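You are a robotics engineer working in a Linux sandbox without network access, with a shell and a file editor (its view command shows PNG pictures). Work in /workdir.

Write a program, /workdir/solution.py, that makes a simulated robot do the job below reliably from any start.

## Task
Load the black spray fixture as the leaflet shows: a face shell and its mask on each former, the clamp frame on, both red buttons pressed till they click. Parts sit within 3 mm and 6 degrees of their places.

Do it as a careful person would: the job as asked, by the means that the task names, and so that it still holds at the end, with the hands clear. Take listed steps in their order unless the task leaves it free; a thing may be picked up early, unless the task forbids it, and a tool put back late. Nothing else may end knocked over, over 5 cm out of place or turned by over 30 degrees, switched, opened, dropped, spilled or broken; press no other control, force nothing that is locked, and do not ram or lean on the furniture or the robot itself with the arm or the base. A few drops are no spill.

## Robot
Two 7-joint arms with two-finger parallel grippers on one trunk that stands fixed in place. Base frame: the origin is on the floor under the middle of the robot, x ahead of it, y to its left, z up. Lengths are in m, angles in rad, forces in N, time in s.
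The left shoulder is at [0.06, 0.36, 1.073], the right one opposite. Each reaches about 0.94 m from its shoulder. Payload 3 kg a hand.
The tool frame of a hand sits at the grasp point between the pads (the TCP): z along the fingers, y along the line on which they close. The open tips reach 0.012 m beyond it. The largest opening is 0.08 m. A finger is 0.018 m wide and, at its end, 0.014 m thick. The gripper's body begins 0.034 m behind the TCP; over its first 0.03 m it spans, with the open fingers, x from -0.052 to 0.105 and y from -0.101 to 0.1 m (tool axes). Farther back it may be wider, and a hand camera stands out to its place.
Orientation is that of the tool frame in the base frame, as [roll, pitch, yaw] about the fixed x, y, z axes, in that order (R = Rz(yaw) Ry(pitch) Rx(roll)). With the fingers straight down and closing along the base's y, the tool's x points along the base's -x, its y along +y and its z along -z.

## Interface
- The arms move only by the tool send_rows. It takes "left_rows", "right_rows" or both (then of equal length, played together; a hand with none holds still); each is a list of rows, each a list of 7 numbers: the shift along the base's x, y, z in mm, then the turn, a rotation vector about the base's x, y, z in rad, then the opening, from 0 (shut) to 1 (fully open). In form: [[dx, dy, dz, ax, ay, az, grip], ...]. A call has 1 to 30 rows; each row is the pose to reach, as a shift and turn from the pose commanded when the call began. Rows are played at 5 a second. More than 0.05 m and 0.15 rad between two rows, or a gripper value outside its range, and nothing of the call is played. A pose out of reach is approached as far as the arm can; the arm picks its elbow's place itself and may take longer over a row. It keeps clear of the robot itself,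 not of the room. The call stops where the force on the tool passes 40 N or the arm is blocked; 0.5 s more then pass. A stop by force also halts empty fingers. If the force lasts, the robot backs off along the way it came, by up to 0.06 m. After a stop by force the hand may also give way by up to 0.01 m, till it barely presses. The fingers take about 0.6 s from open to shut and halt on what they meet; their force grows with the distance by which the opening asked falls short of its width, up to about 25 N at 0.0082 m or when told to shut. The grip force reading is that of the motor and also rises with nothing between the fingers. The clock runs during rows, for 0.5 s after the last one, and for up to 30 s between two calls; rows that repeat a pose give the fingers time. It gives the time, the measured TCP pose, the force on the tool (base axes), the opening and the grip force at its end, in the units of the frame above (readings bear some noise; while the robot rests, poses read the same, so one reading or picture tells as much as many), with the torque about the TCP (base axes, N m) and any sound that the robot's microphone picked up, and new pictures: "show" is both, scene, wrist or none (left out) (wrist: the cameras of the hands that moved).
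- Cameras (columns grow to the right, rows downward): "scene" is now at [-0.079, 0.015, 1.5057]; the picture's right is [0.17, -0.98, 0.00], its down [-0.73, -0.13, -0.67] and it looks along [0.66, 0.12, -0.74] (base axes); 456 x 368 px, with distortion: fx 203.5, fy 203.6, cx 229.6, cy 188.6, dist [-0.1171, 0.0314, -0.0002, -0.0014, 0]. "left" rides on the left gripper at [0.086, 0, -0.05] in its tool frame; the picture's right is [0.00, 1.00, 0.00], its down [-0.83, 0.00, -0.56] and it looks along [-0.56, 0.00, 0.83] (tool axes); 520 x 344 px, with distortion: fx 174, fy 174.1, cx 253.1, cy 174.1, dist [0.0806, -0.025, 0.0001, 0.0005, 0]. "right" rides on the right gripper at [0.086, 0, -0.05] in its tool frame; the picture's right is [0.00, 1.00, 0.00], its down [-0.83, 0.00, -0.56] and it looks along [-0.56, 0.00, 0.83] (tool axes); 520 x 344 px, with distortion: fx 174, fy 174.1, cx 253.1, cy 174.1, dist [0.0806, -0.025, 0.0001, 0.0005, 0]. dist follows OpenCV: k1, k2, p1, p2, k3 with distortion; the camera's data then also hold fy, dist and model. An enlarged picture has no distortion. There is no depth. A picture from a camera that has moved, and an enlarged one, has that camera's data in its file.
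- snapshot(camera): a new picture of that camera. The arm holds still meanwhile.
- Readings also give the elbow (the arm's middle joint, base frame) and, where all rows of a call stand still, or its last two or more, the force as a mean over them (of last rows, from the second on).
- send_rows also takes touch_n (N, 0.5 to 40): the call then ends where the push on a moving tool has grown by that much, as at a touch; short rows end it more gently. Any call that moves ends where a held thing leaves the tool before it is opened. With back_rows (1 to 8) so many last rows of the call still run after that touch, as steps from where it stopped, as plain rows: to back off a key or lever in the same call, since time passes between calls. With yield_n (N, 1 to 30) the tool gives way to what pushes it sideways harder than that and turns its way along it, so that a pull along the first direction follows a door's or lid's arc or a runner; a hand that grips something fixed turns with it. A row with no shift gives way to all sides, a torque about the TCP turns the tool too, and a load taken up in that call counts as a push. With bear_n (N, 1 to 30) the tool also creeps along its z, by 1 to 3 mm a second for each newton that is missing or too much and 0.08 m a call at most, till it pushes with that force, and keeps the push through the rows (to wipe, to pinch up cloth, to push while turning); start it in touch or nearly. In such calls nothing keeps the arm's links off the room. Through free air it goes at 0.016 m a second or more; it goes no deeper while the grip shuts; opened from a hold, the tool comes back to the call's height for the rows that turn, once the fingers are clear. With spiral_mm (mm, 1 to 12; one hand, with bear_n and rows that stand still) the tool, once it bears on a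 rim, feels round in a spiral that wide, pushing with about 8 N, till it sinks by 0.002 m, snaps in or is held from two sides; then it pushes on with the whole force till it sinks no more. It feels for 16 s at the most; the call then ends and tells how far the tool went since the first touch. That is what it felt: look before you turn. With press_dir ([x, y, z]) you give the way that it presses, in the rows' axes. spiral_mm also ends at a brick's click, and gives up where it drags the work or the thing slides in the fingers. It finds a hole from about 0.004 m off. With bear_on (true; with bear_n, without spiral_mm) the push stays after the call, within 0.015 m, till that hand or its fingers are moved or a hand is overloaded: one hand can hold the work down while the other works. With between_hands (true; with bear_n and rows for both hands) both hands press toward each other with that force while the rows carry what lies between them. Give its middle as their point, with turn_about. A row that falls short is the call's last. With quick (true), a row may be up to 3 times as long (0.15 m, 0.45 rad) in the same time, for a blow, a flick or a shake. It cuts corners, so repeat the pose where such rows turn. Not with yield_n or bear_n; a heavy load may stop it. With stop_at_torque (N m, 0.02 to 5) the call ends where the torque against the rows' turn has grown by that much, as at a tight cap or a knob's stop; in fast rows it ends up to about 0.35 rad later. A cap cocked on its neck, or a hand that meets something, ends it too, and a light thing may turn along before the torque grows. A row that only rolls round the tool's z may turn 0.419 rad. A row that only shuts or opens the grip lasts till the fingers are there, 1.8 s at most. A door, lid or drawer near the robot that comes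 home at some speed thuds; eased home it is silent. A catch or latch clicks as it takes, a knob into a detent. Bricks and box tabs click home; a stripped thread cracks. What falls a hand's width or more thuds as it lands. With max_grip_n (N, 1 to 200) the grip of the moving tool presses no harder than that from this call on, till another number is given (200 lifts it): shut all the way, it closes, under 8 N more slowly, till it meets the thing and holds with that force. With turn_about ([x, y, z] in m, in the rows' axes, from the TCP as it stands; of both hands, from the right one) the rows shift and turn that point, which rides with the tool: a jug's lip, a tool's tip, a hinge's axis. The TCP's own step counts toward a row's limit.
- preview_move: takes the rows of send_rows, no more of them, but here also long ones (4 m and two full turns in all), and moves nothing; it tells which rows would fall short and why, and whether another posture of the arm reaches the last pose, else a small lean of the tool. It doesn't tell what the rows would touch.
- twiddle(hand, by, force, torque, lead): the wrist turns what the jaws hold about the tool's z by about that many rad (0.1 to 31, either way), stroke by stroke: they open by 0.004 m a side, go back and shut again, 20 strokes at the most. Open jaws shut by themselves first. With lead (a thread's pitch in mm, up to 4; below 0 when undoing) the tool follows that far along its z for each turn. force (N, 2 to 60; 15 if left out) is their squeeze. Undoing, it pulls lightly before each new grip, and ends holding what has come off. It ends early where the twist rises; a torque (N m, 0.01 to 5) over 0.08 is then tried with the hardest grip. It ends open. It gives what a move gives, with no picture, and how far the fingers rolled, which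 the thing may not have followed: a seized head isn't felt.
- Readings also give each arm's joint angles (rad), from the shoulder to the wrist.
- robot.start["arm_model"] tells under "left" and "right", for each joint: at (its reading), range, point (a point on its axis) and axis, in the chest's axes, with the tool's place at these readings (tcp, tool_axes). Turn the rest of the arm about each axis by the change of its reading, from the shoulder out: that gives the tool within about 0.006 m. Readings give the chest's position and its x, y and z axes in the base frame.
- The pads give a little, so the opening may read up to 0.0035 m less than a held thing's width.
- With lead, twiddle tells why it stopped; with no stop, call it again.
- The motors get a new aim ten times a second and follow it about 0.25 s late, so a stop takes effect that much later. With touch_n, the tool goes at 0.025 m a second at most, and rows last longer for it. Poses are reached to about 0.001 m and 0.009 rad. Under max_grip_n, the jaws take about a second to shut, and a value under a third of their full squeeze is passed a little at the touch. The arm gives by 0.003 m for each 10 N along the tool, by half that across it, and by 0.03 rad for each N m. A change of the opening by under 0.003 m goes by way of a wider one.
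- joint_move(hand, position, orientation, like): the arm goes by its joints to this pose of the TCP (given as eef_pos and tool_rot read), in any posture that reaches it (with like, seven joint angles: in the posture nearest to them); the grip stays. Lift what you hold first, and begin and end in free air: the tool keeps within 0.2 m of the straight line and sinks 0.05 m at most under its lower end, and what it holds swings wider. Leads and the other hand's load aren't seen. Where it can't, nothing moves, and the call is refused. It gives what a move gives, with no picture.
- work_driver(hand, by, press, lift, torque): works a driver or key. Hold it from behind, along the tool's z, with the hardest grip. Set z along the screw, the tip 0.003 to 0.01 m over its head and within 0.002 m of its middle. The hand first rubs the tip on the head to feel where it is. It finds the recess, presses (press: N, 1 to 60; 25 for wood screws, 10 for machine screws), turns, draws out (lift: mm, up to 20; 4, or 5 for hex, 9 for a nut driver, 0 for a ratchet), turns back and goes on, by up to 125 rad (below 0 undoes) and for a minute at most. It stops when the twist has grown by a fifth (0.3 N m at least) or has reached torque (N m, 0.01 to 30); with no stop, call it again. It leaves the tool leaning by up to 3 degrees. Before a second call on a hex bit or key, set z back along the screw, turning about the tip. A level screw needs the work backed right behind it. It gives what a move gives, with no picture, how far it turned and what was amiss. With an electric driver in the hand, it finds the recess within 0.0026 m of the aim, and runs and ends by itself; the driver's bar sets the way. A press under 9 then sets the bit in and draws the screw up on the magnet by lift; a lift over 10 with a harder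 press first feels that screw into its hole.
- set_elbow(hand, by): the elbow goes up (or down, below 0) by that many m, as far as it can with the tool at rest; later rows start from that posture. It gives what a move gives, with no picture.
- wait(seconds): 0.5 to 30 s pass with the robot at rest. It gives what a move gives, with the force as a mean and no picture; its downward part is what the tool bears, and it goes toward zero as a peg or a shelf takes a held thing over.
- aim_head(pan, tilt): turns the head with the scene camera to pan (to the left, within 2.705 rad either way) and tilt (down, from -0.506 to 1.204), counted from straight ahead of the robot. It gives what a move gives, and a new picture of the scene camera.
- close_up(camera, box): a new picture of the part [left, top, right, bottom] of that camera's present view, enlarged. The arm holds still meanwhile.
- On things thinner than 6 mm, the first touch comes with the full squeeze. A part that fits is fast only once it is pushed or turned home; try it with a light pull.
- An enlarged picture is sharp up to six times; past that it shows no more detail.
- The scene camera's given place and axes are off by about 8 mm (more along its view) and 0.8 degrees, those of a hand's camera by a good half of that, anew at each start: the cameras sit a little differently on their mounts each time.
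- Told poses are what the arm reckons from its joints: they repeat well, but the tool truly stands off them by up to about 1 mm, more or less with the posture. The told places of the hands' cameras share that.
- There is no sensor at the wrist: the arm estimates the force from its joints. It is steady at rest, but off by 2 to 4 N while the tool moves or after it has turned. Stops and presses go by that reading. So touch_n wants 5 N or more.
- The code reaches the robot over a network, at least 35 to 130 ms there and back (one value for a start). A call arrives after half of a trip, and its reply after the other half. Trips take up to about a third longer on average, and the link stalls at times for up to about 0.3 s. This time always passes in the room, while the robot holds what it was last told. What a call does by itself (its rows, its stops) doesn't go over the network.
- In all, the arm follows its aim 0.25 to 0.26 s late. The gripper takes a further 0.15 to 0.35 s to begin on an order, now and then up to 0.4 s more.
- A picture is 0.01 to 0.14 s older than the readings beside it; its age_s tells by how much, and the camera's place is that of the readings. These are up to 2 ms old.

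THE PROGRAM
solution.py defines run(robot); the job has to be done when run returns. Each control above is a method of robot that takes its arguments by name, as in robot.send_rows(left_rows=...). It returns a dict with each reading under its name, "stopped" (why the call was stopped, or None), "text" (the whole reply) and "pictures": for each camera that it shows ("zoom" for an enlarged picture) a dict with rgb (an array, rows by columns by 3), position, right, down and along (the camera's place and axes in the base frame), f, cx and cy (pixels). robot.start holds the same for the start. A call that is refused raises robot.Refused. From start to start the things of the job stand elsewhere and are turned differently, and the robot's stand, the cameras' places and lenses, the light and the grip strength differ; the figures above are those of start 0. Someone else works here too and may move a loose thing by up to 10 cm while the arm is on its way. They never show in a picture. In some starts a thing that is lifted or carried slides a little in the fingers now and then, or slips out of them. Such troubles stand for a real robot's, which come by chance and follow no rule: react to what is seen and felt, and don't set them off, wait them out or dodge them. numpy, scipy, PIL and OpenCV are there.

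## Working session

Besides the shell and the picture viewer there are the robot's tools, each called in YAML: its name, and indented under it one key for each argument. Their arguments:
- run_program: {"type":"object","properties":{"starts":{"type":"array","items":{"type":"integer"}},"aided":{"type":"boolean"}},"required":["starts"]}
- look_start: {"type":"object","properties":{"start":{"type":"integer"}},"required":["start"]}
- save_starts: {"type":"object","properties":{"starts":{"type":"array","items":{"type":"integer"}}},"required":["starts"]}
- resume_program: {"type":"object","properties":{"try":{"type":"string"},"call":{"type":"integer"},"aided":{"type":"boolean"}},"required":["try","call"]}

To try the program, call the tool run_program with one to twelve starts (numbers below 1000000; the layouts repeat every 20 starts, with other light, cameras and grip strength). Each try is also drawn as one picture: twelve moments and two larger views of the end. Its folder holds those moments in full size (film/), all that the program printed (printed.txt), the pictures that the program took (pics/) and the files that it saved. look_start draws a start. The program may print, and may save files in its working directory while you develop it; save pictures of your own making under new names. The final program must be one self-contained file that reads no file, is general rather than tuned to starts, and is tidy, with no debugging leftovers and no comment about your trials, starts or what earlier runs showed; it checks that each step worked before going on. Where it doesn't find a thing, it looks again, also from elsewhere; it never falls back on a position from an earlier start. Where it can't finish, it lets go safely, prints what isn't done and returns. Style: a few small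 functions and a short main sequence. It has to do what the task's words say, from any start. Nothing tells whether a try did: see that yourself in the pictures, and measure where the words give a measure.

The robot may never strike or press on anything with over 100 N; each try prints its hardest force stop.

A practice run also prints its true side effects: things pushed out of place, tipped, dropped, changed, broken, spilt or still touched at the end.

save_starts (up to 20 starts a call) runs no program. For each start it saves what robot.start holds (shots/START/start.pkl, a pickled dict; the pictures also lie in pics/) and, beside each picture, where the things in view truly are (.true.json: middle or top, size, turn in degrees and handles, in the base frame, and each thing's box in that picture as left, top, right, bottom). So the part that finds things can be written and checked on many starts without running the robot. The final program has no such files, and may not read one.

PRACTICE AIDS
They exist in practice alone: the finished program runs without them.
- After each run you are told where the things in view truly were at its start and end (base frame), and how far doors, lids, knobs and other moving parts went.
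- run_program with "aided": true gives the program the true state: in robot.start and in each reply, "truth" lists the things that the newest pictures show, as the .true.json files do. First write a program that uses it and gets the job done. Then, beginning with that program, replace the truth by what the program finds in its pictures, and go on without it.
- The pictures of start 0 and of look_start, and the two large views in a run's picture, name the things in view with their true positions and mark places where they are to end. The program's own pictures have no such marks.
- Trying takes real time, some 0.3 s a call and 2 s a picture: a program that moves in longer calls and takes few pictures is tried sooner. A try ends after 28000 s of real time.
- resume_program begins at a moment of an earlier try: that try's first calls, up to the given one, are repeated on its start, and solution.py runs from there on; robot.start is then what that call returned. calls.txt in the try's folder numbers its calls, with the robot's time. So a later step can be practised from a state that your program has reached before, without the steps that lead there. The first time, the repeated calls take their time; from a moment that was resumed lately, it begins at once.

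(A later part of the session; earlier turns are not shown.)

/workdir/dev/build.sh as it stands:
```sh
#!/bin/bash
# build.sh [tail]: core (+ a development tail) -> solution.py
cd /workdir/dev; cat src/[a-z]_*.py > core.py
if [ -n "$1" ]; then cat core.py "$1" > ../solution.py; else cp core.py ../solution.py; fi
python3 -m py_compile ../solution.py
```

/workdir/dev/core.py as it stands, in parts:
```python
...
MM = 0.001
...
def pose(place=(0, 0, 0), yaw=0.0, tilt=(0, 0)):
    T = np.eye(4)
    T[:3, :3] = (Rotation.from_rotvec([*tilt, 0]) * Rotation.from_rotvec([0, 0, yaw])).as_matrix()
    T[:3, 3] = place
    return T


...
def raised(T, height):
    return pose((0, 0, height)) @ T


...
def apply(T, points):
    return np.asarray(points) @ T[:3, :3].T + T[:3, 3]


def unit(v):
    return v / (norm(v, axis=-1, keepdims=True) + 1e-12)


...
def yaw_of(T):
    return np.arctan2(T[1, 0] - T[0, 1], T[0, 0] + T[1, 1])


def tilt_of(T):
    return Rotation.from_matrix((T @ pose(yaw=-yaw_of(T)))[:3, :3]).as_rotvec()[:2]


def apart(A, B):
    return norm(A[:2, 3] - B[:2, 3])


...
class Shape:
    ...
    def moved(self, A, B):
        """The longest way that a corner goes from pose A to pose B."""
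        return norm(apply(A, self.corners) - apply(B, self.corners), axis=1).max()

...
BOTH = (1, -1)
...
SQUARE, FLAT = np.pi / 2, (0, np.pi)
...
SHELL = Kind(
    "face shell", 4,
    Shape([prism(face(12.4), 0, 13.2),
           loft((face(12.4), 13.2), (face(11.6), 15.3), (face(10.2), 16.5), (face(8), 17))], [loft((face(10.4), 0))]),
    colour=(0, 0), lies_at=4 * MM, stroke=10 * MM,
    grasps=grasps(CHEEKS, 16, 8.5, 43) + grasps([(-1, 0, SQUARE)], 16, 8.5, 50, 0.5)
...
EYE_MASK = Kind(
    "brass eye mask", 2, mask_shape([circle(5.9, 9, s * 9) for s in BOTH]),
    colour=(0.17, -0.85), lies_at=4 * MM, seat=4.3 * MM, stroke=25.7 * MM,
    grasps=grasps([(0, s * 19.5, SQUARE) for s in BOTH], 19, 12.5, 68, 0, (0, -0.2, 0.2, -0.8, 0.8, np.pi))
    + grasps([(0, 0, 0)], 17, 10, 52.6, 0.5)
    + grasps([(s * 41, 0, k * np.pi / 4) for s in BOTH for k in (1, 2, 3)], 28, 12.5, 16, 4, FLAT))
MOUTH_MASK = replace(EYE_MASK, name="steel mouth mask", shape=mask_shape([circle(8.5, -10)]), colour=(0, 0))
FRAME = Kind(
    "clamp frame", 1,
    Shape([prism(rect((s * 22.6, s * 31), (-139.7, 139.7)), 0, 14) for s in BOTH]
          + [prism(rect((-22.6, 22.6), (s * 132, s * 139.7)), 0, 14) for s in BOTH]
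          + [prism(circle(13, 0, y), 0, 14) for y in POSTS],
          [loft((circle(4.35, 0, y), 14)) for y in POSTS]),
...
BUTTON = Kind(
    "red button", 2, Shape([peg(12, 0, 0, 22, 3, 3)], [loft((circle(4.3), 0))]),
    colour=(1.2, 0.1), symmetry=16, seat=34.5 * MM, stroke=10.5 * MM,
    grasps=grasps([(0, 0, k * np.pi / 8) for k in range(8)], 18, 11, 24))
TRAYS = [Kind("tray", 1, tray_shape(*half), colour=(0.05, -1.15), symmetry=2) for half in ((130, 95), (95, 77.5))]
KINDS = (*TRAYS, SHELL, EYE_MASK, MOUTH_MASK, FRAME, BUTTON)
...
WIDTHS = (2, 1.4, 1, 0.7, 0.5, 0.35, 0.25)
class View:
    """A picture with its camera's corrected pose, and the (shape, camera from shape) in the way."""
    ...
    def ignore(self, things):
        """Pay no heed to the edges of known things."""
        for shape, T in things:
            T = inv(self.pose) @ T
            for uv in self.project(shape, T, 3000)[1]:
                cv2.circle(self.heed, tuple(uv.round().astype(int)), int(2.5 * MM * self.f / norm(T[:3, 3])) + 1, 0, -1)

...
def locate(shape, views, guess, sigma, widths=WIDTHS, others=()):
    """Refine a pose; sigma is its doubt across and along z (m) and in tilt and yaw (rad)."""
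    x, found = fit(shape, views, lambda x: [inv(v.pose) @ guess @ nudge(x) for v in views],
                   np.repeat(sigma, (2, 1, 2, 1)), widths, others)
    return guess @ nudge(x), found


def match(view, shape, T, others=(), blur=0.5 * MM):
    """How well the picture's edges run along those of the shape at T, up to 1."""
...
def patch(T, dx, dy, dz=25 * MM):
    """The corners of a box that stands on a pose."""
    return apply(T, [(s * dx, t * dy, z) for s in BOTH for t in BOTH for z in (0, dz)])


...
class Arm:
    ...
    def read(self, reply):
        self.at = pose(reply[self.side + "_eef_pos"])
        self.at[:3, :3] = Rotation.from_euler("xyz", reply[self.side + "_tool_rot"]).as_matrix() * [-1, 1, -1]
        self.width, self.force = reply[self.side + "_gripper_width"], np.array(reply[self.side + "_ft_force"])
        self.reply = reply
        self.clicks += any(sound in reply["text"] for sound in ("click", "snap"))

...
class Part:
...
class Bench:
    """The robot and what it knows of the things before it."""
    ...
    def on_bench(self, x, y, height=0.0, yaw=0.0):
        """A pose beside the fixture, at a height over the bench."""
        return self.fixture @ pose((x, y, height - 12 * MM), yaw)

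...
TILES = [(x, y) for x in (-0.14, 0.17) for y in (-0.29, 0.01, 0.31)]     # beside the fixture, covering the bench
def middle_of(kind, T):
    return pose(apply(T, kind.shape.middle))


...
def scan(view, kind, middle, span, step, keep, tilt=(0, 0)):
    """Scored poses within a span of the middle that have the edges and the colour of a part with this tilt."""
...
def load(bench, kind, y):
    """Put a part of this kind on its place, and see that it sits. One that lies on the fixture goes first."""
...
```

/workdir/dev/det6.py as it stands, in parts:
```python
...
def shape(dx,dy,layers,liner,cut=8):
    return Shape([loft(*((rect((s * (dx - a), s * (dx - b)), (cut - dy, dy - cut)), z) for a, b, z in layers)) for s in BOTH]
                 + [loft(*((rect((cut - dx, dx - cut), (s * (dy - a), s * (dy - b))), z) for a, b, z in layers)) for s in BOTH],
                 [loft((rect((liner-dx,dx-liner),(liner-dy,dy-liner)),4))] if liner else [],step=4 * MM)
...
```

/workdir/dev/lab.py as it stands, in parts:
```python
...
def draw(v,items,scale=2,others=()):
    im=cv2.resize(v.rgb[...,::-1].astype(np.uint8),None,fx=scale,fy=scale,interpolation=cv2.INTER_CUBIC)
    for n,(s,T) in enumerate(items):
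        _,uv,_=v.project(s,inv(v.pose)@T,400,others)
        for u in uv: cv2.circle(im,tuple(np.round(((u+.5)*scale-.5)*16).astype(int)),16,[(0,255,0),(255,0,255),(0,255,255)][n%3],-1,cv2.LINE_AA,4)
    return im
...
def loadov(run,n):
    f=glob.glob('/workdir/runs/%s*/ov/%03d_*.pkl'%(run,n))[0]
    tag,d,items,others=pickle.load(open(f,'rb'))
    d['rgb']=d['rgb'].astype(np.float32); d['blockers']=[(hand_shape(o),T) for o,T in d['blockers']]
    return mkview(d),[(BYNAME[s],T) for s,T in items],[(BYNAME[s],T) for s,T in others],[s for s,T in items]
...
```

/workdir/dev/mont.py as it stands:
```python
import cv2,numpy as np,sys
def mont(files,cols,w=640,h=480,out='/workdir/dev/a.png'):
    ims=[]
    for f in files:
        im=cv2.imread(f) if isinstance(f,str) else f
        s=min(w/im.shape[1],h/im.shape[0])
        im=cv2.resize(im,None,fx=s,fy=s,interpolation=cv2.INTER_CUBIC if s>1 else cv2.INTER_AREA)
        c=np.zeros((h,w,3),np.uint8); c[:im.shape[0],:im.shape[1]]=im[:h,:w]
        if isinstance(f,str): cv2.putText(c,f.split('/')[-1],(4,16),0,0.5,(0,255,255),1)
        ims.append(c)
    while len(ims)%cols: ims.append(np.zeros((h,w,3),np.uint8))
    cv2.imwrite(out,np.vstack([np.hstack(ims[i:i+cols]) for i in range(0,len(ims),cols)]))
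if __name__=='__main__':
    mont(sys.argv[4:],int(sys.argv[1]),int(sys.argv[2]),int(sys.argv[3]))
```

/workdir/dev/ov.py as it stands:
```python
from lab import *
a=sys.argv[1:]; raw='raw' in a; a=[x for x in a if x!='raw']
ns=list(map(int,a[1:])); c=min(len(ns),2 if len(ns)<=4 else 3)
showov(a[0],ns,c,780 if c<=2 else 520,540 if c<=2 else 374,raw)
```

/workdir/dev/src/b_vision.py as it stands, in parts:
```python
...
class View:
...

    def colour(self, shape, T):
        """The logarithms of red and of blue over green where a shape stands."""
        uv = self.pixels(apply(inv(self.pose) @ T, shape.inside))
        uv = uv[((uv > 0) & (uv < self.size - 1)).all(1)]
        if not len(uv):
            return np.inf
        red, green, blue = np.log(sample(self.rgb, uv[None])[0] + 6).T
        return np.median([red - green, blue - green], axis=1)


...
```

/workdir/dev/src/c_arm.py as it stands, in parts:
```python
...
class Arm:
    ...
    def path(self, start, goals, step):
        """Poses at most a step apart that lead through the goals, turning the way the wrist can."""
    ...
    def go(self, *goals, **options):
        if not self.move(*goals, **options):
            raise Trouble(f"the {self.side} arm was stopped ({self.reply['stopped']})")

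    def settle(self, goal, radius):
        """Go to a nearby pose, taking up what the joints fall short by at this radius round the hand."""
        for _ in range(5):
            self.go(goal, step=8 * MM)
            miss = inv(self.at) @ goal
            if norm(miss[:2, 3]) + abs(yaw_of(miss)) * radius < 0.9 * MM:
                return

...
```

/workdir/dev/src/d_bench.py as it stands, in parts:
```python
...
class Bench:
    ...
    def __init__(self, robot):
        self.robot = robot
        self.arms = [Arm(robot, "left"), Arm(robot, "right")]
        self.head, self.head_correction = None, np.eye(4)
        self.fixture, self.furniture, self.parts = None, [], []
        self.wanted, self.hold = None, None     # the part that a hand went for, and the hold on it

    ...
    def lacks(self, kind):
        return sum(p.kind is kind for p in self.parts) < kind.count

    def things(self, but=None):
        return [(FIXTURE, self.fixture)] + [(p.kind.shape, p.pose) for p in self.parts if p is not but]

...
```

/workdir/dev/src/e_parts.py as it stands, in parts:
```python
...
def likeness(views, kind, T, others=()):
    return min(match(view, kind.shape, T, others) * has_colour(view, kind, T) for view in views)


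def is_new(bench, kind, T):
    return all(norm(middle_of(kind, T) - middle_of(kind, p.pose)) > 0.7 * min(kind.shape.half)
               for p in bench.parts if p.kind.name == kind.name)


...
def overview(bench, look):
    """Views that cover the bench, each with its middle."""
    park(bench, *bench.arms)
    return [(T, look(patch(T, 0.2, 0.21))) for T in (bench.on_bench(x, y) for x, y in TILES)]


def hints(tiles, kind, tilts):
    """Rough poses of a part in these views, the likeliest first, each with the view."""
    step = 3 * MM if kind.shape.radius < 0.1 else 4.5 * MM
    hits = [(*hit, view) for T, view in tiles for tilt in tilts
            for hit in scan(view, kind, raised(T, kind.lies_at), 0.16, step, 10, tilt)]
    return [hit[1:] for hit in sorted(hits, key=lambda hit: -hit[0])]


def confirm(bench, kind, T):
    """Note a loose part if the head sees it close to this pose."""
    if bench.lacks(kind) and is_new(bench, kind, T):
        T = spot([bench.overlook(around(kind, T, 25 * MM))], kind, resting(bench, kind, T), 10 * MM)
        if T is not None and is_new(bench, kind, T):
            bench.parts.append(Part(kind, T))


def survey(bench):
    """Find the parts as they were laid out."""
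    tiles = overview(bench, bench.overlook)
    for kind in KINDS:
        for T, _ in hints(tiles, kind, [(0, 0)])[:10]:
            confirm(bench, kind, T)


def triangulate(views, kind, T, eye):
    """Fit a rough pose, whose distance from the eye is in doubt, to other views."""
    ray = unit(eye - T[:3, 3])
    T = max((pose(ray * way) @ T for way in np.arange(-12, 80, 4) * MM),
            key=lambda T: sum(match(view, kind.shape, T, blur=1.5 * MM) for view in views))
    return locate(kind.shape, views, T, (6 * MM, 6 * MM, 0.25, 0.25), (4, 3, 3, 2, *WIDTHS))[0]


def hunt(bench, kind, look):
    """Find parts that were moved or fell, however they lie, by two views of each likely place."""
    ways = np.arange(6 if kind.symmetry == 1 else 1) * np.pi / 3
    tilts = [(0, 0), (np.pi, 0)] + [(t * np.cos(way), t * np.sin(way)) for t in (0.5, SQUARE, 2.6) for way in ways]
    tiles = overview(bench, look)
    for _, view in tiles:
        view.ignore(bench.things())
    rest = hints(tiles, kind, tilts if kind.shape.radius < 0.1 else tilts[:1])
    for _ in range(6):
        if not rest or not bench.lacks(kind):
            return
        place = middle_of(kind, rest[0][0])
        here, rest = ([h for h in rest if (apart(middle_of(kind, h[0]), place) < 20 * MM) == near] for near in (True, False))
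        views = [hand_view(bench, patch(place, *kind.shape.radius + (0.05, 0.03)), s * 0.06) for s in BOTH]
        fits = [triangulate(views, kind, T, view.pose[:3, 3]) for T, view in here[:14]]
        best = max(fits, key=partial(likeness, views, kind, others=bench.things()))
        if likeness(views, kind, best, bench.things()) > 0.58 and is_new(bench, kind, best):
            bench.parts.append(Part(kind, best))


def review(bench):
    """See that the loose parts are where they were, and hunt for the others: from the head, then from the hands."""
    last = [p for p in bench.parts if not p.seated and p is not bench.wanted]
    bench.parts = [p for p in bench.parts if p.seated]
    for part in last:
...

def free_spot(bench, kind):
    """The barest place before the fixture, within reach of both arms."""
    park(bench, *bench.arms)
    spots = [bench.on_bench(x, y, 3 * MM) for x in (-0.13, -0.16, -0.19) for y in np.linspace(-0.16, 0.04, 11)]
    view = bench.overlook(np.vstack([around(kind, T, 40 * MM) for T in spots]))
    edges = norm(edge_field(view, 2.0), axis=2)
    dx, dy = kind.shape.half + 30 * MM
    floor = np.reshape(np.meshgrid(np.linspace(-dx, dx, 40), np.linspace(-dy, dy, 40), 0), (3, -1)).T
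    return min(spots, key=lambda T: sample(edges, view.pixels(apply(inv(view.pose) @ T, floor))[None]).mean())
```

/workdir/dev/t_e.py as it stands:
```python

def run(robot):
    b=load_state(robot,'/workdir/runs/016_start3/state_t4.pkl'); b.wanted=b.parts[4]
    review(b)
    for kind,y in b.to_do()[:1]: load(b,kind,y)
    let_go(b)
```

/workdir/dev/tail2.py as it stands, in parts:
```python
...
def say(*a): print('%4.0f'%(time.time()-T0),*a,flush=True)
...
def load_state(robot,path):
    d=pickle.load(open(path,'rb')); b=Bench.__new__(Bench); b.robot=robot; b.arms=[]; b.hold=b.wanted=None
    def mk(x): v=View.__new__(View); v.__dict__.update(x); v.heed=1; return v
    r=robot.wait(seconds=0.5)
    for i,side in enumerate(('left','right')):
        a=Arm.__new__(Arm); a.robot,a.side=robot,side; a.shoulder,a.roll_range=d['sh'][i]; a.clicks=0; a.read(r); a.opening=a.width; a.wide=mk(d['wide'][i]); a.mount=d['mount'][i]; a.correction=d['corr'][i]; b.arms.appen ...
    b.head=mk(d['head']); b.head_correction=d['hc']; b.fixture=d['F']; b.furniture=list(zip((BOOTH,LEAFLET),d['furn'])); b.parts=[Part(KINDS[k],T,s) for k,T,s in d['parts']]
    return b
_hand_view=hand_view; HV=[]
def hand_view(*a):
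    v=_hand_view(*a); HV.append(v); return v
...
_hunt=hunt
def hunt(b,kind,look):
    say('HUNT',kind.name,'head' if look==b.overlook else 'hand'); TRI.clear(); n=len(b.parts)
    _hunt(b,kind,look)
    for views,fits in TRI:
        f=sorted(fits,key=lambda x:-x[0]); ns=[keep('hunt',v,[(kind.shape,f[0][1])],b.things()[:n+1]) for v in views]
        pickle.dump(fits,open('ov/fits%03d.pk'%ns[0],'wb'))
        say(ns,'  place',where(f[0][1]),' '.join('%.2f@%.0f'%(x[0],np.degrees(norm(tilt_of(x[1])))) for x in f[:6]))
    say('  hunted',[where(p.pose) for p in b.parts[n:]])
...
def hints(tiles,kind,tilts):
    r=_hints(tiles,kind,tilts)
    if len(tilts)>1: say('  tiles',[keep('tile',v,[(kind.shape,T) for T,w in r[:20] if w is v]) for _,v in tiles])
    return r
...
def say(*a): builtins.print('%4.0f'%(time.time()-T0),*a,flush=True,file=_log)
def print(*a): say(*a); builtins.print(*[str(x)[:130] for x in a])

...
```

View /workdir/runs/019_start3/film.png

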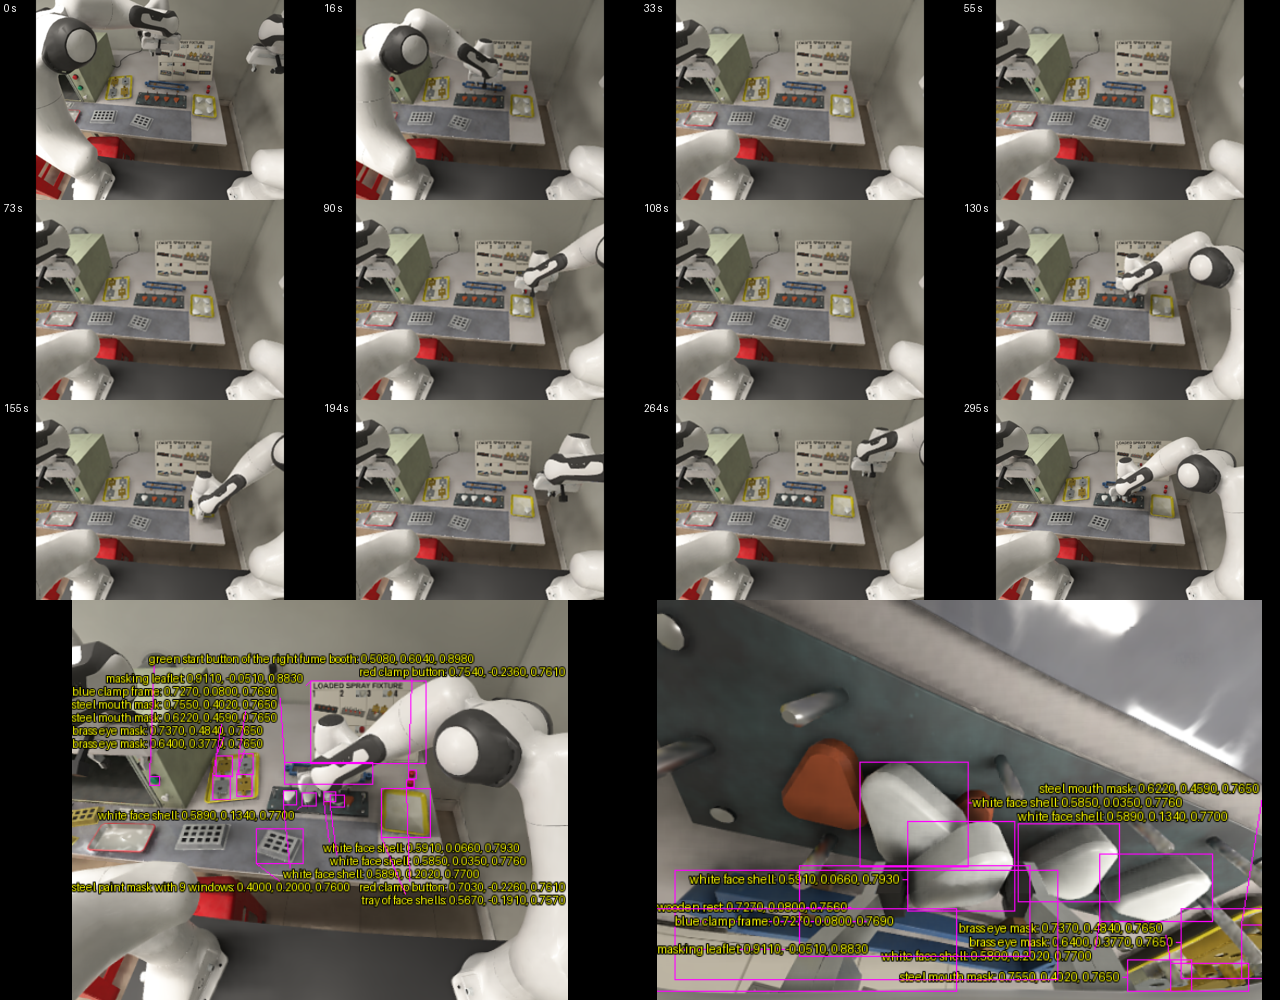

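```bash
cd /workdir/dev; python3 ov.py 019 11 12 13 14 15 16
```

```text
(no output)
```

View /workdir/dev/a.png

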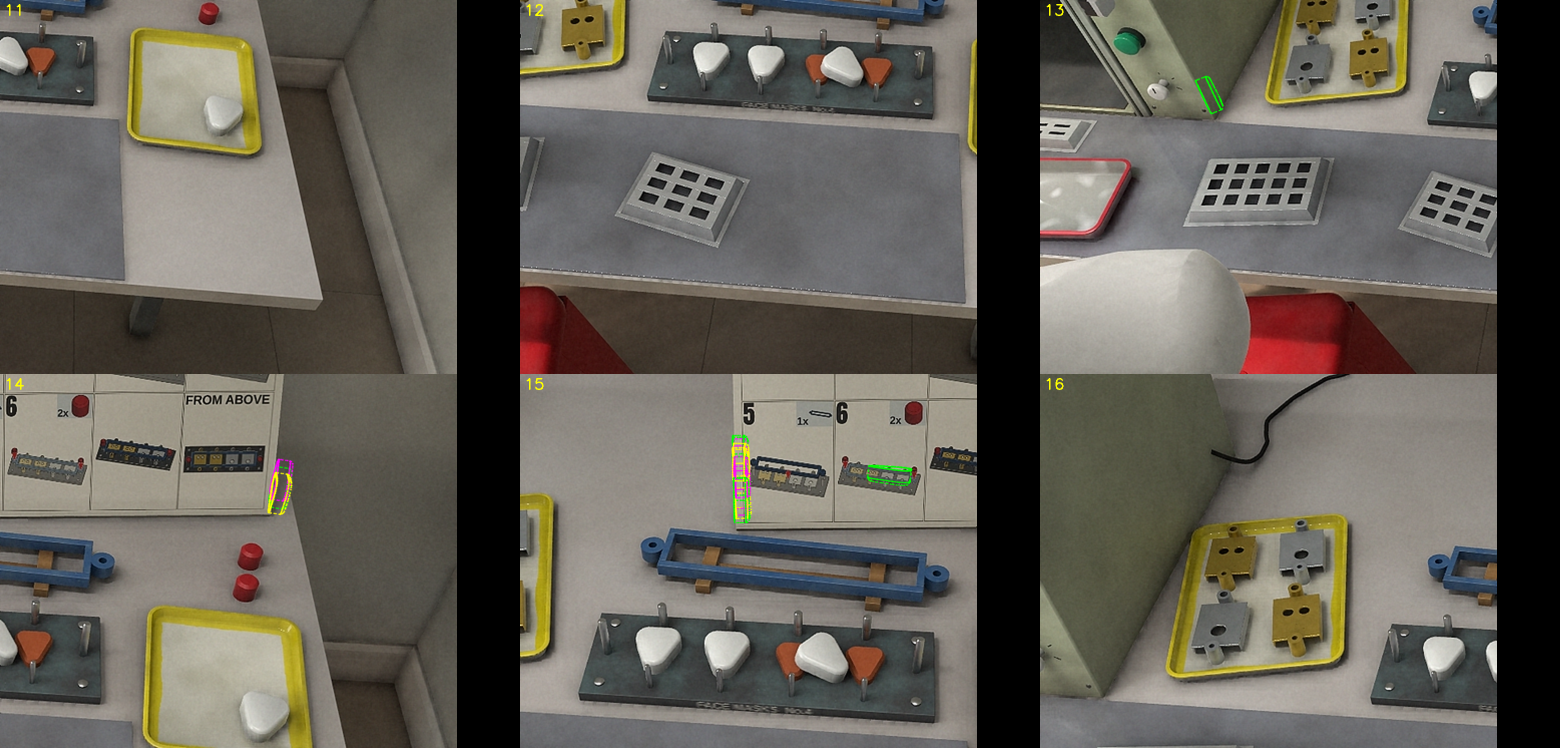

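```bash
cd /workdir/runs/016_start3; ls pics | head -80 | tr '\n' ' '; echo; ls ../019_start3/pics | head -50 | tr '\n' ' '; cat pics/$(ls pics | grep zoom | grep json | sed -n 20p)
```

```text
000_left.json 000_left.png 000_right.json 000_right.png 000_scene.json 000_scene.png 008_scene.json 008_scene.png 009_zoom.json 009_zoom.png 011_zoom.json 011_zoom.png 014_zoom.json 014_zoom.png 017_zoom.json 017_zoom.png 019_zoom.json 019_zoom.png 022_zoom.json 022_zoom.png 028_zoom.json 028_zoom.png 031_zoom.json 031_zoom.png 034_zoom.json 034_zoom.png 036_zoom.json 036_zoom.png 039_zoom.json 039_zoom.png 044_zoom.json 044_zoom.png 045_zoom.json 045_zoom.png 046_zoom.json 046_zoom.png 047_zoom.json 047_zoom.png 048_zoom.json 048_zoom.png 049_zoom.json 049_zoom.png 050_zoom.json 050_zoom.png 051_zoom.json 051_zoom.png 052_zoom.json 052_zoom.png 053_zoom.json 053_zoom.png 055_zoom.json 055_zoom.png 056_zoom.json 056_zoom.png 058_zoom.json 058_zoom.png 059_zoom.json 059_zoom.png 060_zoom.json 060_zoom.png 061_zoom.json 061_zoom.png 063_zoom.json 063_zoom.png 064_zoom.json 064_zoom.png 066_zoom.json 066_zoom.png 067_zoom.json 067_zoom.png 068_zoom.json 068_zoom.png 070_zoom.json 070_zoom.png 073_zoom.json 073_zoom.png 075_zoom.json 075_zoom.png 084_zoom.json 084_zoom.png 
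164_zoom.json 164_zoom.png 165_zoom.json 165_zoom.png 166_zoom.json 166_zoom.png 167_zoom.json 167_zoom.png 168_zoom.json 168_zoom.png 169_zoom.json 169_zoom.png 170_zoom.json 170_zoom.png 171_zoom.json 171_zoom.png 172_zoom.json 172_zoom.png 173_zoom.json 173_zoom.png 174_zoom.json 174_zoom.png 175_zoom.json 175_zoom.png 176_zoom.json 176_zoom.png 177_zoom.json 177_zoom.png 178_zoom.json 178_zoom.png 179_zoom.json 179_zoom.png 182_zoom.json 182_zoom.png 184_zoom.json 184_zoom.png 186_zoom.json 186_zoom.png 188_zoom.json 188_zoom.png 190_zoom.json 190_zoom.png 192_zoom.json 192_zoom.png 195_zoom.json 195_zoom.png 197_zoom.json 197_zoom.png 202_zoom.json 202_zoom.png {"position": [-0.0782, 0.0086, 1.5057], "right": [0.1004, -0.9949, 0.0], "down": [-0.7344, -0.0741, -0.6746], "along": [0.6712, 0.0678, -0.7382], "f": 939.1, "cx": 506.8, "cy": 309.2, "age_s": 0.117}
```

```bash
cd /workdir/dev; cat > chg.py <<'E'
from lab import *
def changed(a,b):
    A,B=(np.log(cv2.GaussianBlur(x.astype(np.float32),(0,0),2)+12) for x in (a,b))
    d=A-B; d-=np.median(d,(0,1))
    return norm(d,axis=2)
ims=[]
for k in range(6):
    a=cv2.imread('/workdir/runs/016_start3/pics/%03d_zoom.png'%(47+k)); b=cv2.imread('/workdir/runs/019_start3/pics/%03d_zoom.png'%(174+k))
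    d=changed(a,b); print(a.shape,np.percentile(d,[50,90,99]))
    ims.append(cv2.applyColorMap(np.uint8(np.clip(d*600,0,255)),cv2.COLORMAP_JET))
mont(ims,3,456,368)
E
python3 chg.py
```

```text
(373, 456, 3) [0.019 0.057 0.576]
(373, 456, 3) [0.017 0.044 1.484]
(373, 456, 3) [0.018 0.041 0.126]
(373, 456, 3) [0.019 0.112 0.658]
(373, 456, 3) [0.015 0.048 1.559]
(373, 456, 3) [0.016 0.032 0.661]
```

View /workdir/dev/a.png

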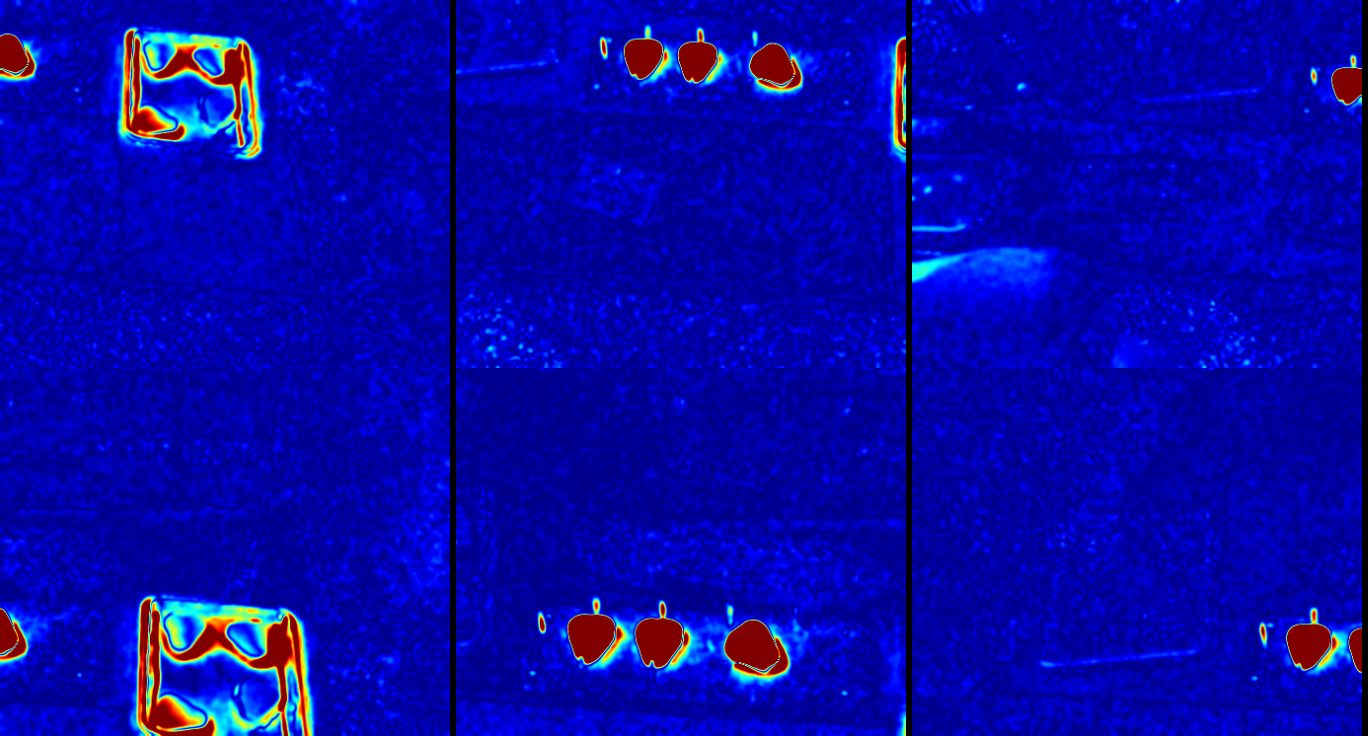

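```bash
cd /workdir/dev; python3 - <<'E'
import re
p='src/b_vision.py'; s=open(p).read()
s=s.replace('''    def colour(self, shape, T):''','''    def compare(self, earlier):
        """Pay no heed to what is as it was in an earlier view, save for the things ignored there."""
        now, then = (np.log(cv2.GaussianBlur(view.rgb, (0, 0), 2) + 12) for view in (self, earlier))
        change = norm(now - then - np.median(now - then, (0, 1)), axis=2, keepdims=True)
        self.heed[(maximum_filter(change, 5) < 0.12) & (earlier.heed > 0)] = 0

    def colour(self, shape, T):''')
open(p,'w').write(s)
E
./build.sh; cat > h1.py <<'E'
from lab import *
d=pickle.load(open('/workdir/runs/019_start3/state_1.pkl','rb'))
b=Bench.__new__(Bench); b.fixture=d['F']; b.parts=[Part(KINDS[k],T,s) for k,T,s in d['parts']][:-1]
tiles=[]
for k,(x,y) in enumerate(TILES):
    v=loadov('019',11+k)[0]; e=loadov('019',11+k)[0]; e.rgb=cv2.imread('/workdir/runs/016_start3/pics/%03d_zoom.png'%(47+k))[...,::-1].astype(np.float32); e.heed[:]=1
    v.compare(e); tiles.append((b.on_bench(x,y),v))
kind=SHELL
ways = np.arange(6 if kind.symmetry == 1 else 1) * np.pi / 3
tilts = [(0, 0), (np.pi, 0)] + [(t * np.cos(way), t * np.sin(way)) for t in (0.5, SQUARE, 2.6) for way in ways]
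t=time.time()
hits = sorted([(*hit, view) for T, view in tiles for tilt in tilts for hit in scan(view, kind, raised(T, kind.lies_at), 0.16, 3*MM, 10, tilt)],key=lambda h:-h[0])
print(time.time()-t)
for s,T,v in hits[:40]: print('%.2f'%s,middle_of(kind,T)[:3,3],np.degrees([yaw_of(T),norm(tilt_of(T))]).round())
mont([draw(v,[(kind.shape,T) for s,T,w in hits[:12] if w is v])*np.uint8(cv2.resize(v.heed,None,fx=2,fy=2)[...,None]>0) for _,v in tiles],3,456,368)
E
python3 h1.py
```

```text
33.907984256744385
0.68 [0.598 0.04  0.762] [57. 29.]
0.67 [0.599 0.04  0.762] [57. 29.]
0.67 [0.599 0.04  0.762] [57. 29.]
0.67 [0.599 0.04  0.762] [47. 29.]
0.66 [0.598 0.04  0.762] [47. 29.]
0.66 [0.599 0.04  0.762] [38.  0.]
0.66 [0.601 0.041 0.762] [170. 149.]
0.66 [0.6   0.042 0.762] [-66. 149.]
0.66 [0.597 0.041 0.762] [170. 149.]
0.66 [0.599 0.048 0.762] [-57.  29.]
0.66 [0.599 0.045 0.762] [-57.  29.]
0.65 [0.598 0.04  0.762] [47.  0.]
0.64 [0.602 0.048 0.762] [-66.  29.]
0.64 [0.6   0.048 0.762] [-66. 149.]
0.63 [0.601 0.048 0.762] [-57.  29.]
0.63 [0.598 0.037 0.762] [ 47. 149.]
0.63 [0.602 0.048 0.762] [-66. 149.]
0.62 [0.598 0.04  0.762] [57. 29.]
0.62 [0.604 0.044 0.762] [180. 149.]
0.61 [0.599 0.042 0.762] [-66. 149.]
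0.61 [0.595 0.04  0.762] [ 75. 180.]
0.56 [0.599 0.039 0.762] [-57. 149.]
0.56 [0.601 0.039 0.762] [-57. 149.]
0.53 [0.609 0.041 0.762] [170.  29.]
0.53 [0.607 0.044 0.762] [-48. 180.]
0.53 [0.61  0.044 0.762] [180.  29.]
0.52 [0.603 0.043 0.762] [ 76. 149.]
0.50 [0.6   0.039 0.762] [-76.  90.]
0.50 [0.602 0.043 0.762] [ 76. 149.]
0.49 [0.599 0.04  0.762] [38. 90.]
0.48 [0.601 0.04  0.762] [38. 90.]
0.47 [0.604 0.041 0.762] [-171.   90.]
0.46 [0.603 0.041 0.762] [152.  90.]
0.45 [0.607 0.039 0.762] [-47.  90.]
0.45 [0.608 0.039 0.762] [-57.  90.]
0.45 [ 0.51  -0.13   0.762] [-171.   29.]
0.45 [0.602 0.037 0.762] [57. 90.]
0.44 [0.605 0.034 0.762] [57. 90.]
0.43 [0.606 0.041 0.762] [180.  90.]
0.42 [ 0.596 -0.137  0.762] [104.  90.]
```

View /workdir/dev/a.png

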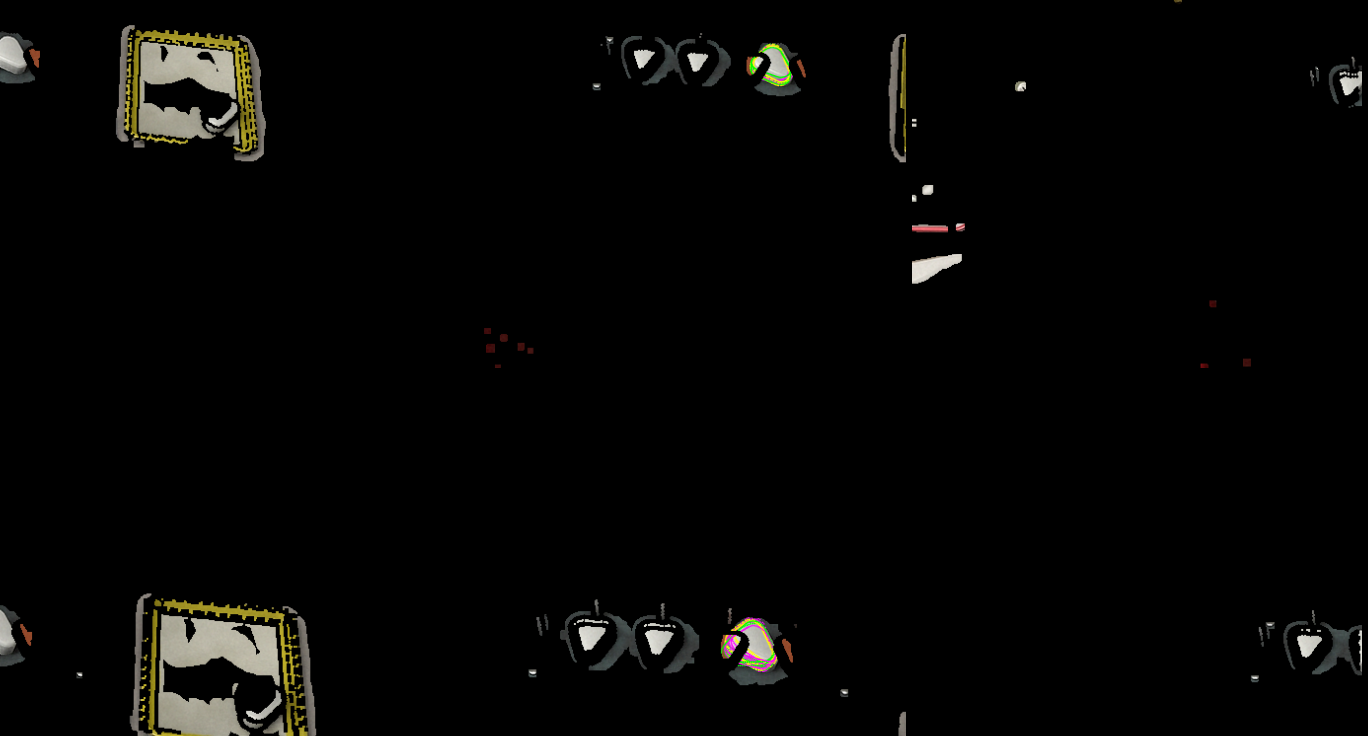

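```bash
cd /workdir/dev; python3 - <<'E'
p='src/e_parts.py'; s=open(p).read()
a=s.index('def survey(bench):'); b=s.index('def free_spot')
s=s[:a]+'''def survey(bench):
    """Find the parts as they were laid out, and keep these first views."""
    bench.first = overview(bench, bench.overlook)
    for kind in KINDS:
        for T, _ in hints(bench.first, kind, [(0, 0)])[:10]:
            confirm(bench, kind, T)
    for _, view in bench.first:
        view.ignore(bench.things())


def triangulate(views, kind, T, eye):
    """Fit a rough pose, whose distance from the eye is in doubt, to other views."""
    ray = unit(eye - T[:3, 3])
    T = max((pose(ray * way) @ T for way in np.arange(-12, 80, 4) * MM),
            key=lambda T: sum(match(view, kind.shape, T, blur=1.5 * MM) for view in views))
    return locate(kind.shape, views, T, (6 * MM, 6 * MM, 0.25, 0.25), (4, 3, 3, 2, *WIDTHS))[0]


def can_rest(bench, kind, T):
    """Whether a pose is neither inside something nor up in the air."""
    points = apply(T, kind.shape.points)
    gap = min(shape.gap(apply(inv(where), points)) for shape, where in bench.things())
    height = points[:, 2].min() - bench.on_bench(0, 0)[2, 3]
    return min(gap, height) > -3 * MM and (gap < 3 * MM or height < 18 * MM)


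def hunt(bench, kind, tiles):
    """Find parts that were moved or fell, however they lie, by two closer views of each likely place."""
    ways = np.arange(6 if kind.symmetry == 1 else 1) * np.pi / 3
    tilts = [(0, 0), (np.pi, 0)] + [(t * np.cos(way), t * np.sin(way)) for t in (0.5, SQUARE, 2.6) for way in ways]
    for _, view in tiles:
        view.ignore(bench.things())
    rest = hints(tiles, kind, tilts if kind.shape.radius < 0.1 else tilts[:1])
    for _ in range(5):
        if not rest or not bench.lacks(kind):
            return
        place = middle_of(kind, rest[0][0])
        here, rest = ([h for h in rest if (apart(middle_of(kind, h[0]), place) < 20 * MM) == near] for near in (True, False))
        views = [hand_view(bench, patch(place, *kind.shape.radius + (0.05, 0.03)), s * 0.06) for s in BOTH]
        score = partial(likeness, views, kind, others=bench.things())
        fits = [triangulate(views, kind, T, view.pose[:3, 3]) for T, view in here[:14]]
        fits = [T for T in fits if score(T) > 0.58 and can_rest(bench, kind, T) and is_new(bench, kind, T)]
        if fits:
            bench.parts.append(Part(kind, max(fits, key=score)))


def review(bench):
    """See that the loose parts are where they were, and hunt for the others: from the head, then from the hands."""
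    last = [p for p in bench.parts if not p.seated and p is not bench.wanted]
    bench.parts = [p for p in bench.parts if p.seated]
    for part in last:
        confirm(bench, part.kind, part.pose)
    for kind in filter(bench.lacks, KINDS):
        tiles = overview(bench, bench.overlook)
        for (_, view), (_, first) in zip(tiles, bench.first):
            view.compare(first)
        hunt(bench, kind, tiles)
        if bench.lacks(kind):
            hunt(bench, kind, overview(bench, partial(hand_view, bench)))


'''+s[b:]
s=s.replace('''    """Rough poses of a part in these views, the likeliest first, each with the view."""
    step = 3 * MM if kind.shape.radius < 0.1 else 4.5 * MM
    hits = [(*hit, view) for T, view in tiles for tilt in tilts
            for hit in scan(view, kind, raised(T, kind.lies_at), 0.16, step, 10, tilt)]
    return [hit[1:] for hit in sorted(hits, key=lambda hit: -hit[0])]
''','''    """Distinct rough poses of a part in these views, the likeliest first, each with the view."""
    step, kept = 3 * MM if kind.shape.radius < 0.1 else 4.5 * MM, []
    hits = [(*hit, view) for T, view in tiles for tilt in tilts
            for hit in scan(view, kind, raised(T, kind.lies_at), 0.16, step, 10, tilt)]
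    for _, T, view in sorted(hits, key=lambda hit: -hit[0])[:150]:
        if all(kind.shape.moved(T, other) > 2.5 * step for other, _ in kept):
            kept.append((T, view))
    return kept
''')
open(p,'w').write(s)
p='src/d_bench.py'; s=open(p).read()
s=s.replace('''        self.fixture, self.furniture, self.parts = None, [], []
''','''        self.fixture, self.furniture, self.parts, self.first = None, [], [], []
''')
open(p,'w').write(s)
p='src/c_arm.py'; s=open(p).read()
s=s.replace('self.go(goal, step=8 * MM)\n            miss','self.go(goal, step=4 * MM, touch_n=12)\n            miss')
open(p,'w').write(s)
p='t_dbg.py'; s=open(p).read()
s=s.replace('''def hunt(b,kind,look):
    say('HUNT',kind.name,'head' if look==b.overlook else 'hand'); TRI.clear(); n=len(b.parts)
    _hunt(b,kind,look)''','''def hunt(b,kind,tiles):
    say('HUNT',kind.name,'hand' if tiles[0][1].blockers else 'head'); TRI.clear(); n=len(b.parts); th=b.things()
    _hunt(b,kind,tiles)''')
s=s.replace("f=sorted(fits,key=lambda x:-x[0]);","f=sorted([(likeness(views,kind,x[1],th),*x[1:]) for x in fits],key=lambda x:-x[0]);")
s=s.replace("' '.join('%.2f@%.0f'%(x[0],np.degrees(norm(tilt_of(x[1])))) for x in f[:6])","' '.join('%.2f@%.0f/%.0f'%(x[0],np.degrees(norm(tilt_of(x[1]))),np.degrees(yaw_of(x[1]))) for x in f[:8])")
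s=s.replace("    return b\n_hand_view",'''    first=os.path.dirname(path)+'/first.pkl'
    if os.path.exists(first): b.first=[(T,mk(v)) for T,v in pickle.load(open(first,'rb'))]
    for (T,v),(_,w) in zip(b.first,pickle.load(open(first,'rb'))): v.rgb=np.float32(v.rgb); v.heed=np.float32(w['heed'])
    return b
_survey=survey
def survey(b):
    _survey(b); pickle.dump([(T,dict(v.__dict__,rgb=np.uint8(v.rgb),heed=np.uint8(v.heed))) for T,v in b.first],open('first.pkl','wb'))
_hand_view''')
open(p,'w').write(s)
E
./build.sh; cat > mkfirst.py <<'E'
from lab import *
run,n0=sys.argv[1],int(sys.argv[2]); R='/workdir/runs/'+run
d=pickle.load(open(R+'/state_1.pkl','rb')); K=KINDS if len(sys.argv)<4 else (SHELL,EYE_MASK,MOUTH_MASK,FRAME,BUTTON,TRAYS[1],TRAYS[0])
b=Bench.__new__(Bench); b.fixture=d['F']; b.parts=[Part(K[k],T,s) for k,T,s in d['parts']]; out=[]
for k,(x,y) in enumerate(TILES):
    p=json.load(open(R+'/pics/%03d_zoom.json'%(n0+k))); p['rgb']=cv2.imread(R+'/pics/%03d_zoom.png'%(n0+k))[...,::-1]; print(p['f'],p['cx'],p['cy'])
    v=View(p,d['hc']); v.ignore(b.things()); out.append((b.on_bench(x,y),v.__dict__))
pickle.dump(out,open(R+'/first.pkl','wb'))
E
python3 mkfirst.py 016_start3 47; cat t_dbg.py quiet.py t_e.py > tail2.py; ./build.sh tail2.py
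```

```text
777.5 -30.1 71.9
819.6 281.3 83.5
743.6 526.4 108.8
983.0 -56.1 286.7
1021.7 251.1 303.6
939.1 506.8 309.2
```

resume_program:
  try: "016_start3"
  call: 132

```text
start 3: the program ran to its end; ended at 271 s after 40 calls; force stops 0; side effects: none; picture: runs/020_start3/film.png
truly, at the start (base frame, m): white face shell middle [0.501, -0.147, 0.762], turned -15.0 degrees; brass eye mask middle [0.64, 0.377, 0.765], turned -74.0 degrees; white face shell middle [0.523, -0.219, 0.762], turned -108.0 degrees; brass eye mask middle [0.737, 0.484, 0.765], turned -79.0 degrees; white face shell middle [0.609, -0.156, 0.762], turned -101.0 degrees; steel mouth mask middle [0.622, 0.459, 0.765], turned -80.0 degrees; white face shell middle [0.605, -0.225, 0.762], turned -73.0 degrees; steel mouth mask middle [0.755, 0.402, 0.765], turned -75.0 degrees; blue clamp frame middle [0.727, 0.08, 0.769], turned -94.0 degrees; red clamp button middle [0.703, -0.226, 0.761], turned -143.0 degrees; red clamp button middle [0.754, -0.236, 0.761], turned 46.0 degrees; wooden rest middle [0.727, 0.08, 0.756], turned -94.0 degrees; masking leaflet middle [0.911, -0.051, 0.883], turned -85.0 degrees; steel paint mask with 9 windows middle [0.4, 0.2, 0.76], turned -104.0 degrees; tray of face shells middle [0.567, -0.188, 0.757], turned -93.0 degrees
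truly, at the end (base frame, m): white face shell middle [0.589, 0.134, 0.77], turned -90.0 degrees; brass eye mask middle [0.64, 0.377, 0.765], turned -74.0 degrees; white face shell middle [0.523, -0.221, 0.762], turned -109.0 degrees; brass eye mask middle [0.737, 0.484, 0.765], turned -79.0 degrees; white face shell middle [0.589, 0.066, 0.77], turned -89.0 degrees; steel mouth mask middle [0.622, 0.459, 0.765], turned -80.0 degrees; white face shell middle [0.589, 0.202, 0.77], turned -90.0 degrees; steel mouth mask middle [0.755, 0.402, 0.765], turned -75.0 degrees; blue clamp frame middle [0.727, 0.08, 0.769], turned -94.0 degrees; red clamp button middle [0.703, -0.226, 0.761], turned -143.0 degrees; red clamp button middle [0.754, -0.236, 0.761], turned 46.0 degrees; red stop button of the right fume booth middle [0.508, 0.598, 0.985], slid to -0.0 (shut 0.0, open 0.004); green start button of the right fume booth middle [0.508, 0.604, 0.898], slid to -0.0 (shut 0.0, open 0.004); steel paint mask with 15 windows middle [0.41, 0.45, 0.761], turned -84.0 degrees; fan speed knob of the right fume booth middle [0.505, 0.598, 0.82], turned to 0.0 degrees (shut 0.0, open 120.0); small red tray middle [0.368, 0.71, 0.764], turned -86.0 degrees
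truly, parts that move: red stop button of the right fume booth slides from 0 (shut) to 4 (open) mm: -0 at the start, -0 to -0 on the way, -0 at the end; green start button of the right fume booth slides from 0 (shut) to 4 (open) mm: -0 at the start, -0 to -0 on the way, -0 at the end; fan speed knob of the right fume booth turns from 0 (shut) to 120 (open) degrees: 0 at the start, 0 to 0 on the way, 0 at the end
```

```bash
cd /workdir/runs/020_start3; cut -c1-250 log.txt | tail -n +11
```

```text
  19 HUNT face shell head
  55   tiles [11, 12, 13, 14, 15, 16]
  90 [17, 18]   place (0.5870 0.0400 0.7682 y52 t14.1) 0.94@14/52 0.94@14/52 0.94@14/53 0.91@5/50 0.67@165/163 0.67@163/-149 0.66@164/-150 0.64@163/-158
  90   hunted ['(0.5870 0.0400 0.7682 y52 t14.1)']
  90 LOAD 1 face shell -34 clock 237.8
  98 [19] spot face shell (0.5864 0.0397 0.7682 y52 t14.2) d[-0.6 0.4 0.1|0.1 -0.1 -0.6] m0.91
 101 [20] spot face shell (0.5864 0.0395 0.7682 y52 t14.3) d[-0.2 -0.1 0.1|0.1 -0.0 -0.2] m0.83
 101 grip face shell left grasp [6.4 -2.0 16.0|0.0 0.0 21.2] at (0.5864 0.0395 0.7682 y52 t14.3)
 108   width 42.2 clock 253.1
 116 [21]   meas shift [0.3 0.4 -0.4|0.1 0.2 -0.1] part-goal [0.2 0.9 16.9|0.4 0.1 0.2] m 0.78/0.71
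 118   before lower [0.2 -0.2 12.5|-0.1 0.1 -0.4]
 123   lower True [0.2 -0.2 0.1|-0.2 -0.1 0.1] F [ 0.4 -0.9  3.6]
 129 [22] spot face shell (0.5904 0.0671 0.7617 y0 t0.2) d[0.5 0.0 0.1|0.1 -0.2 0.3] m0.96
 129 LETGO clock 263.9 ['(0.5956 0.0652 0.8105 y21 t0.4)', '(0.3298 -0.4796 1.1231 y0 t0.1)']
```

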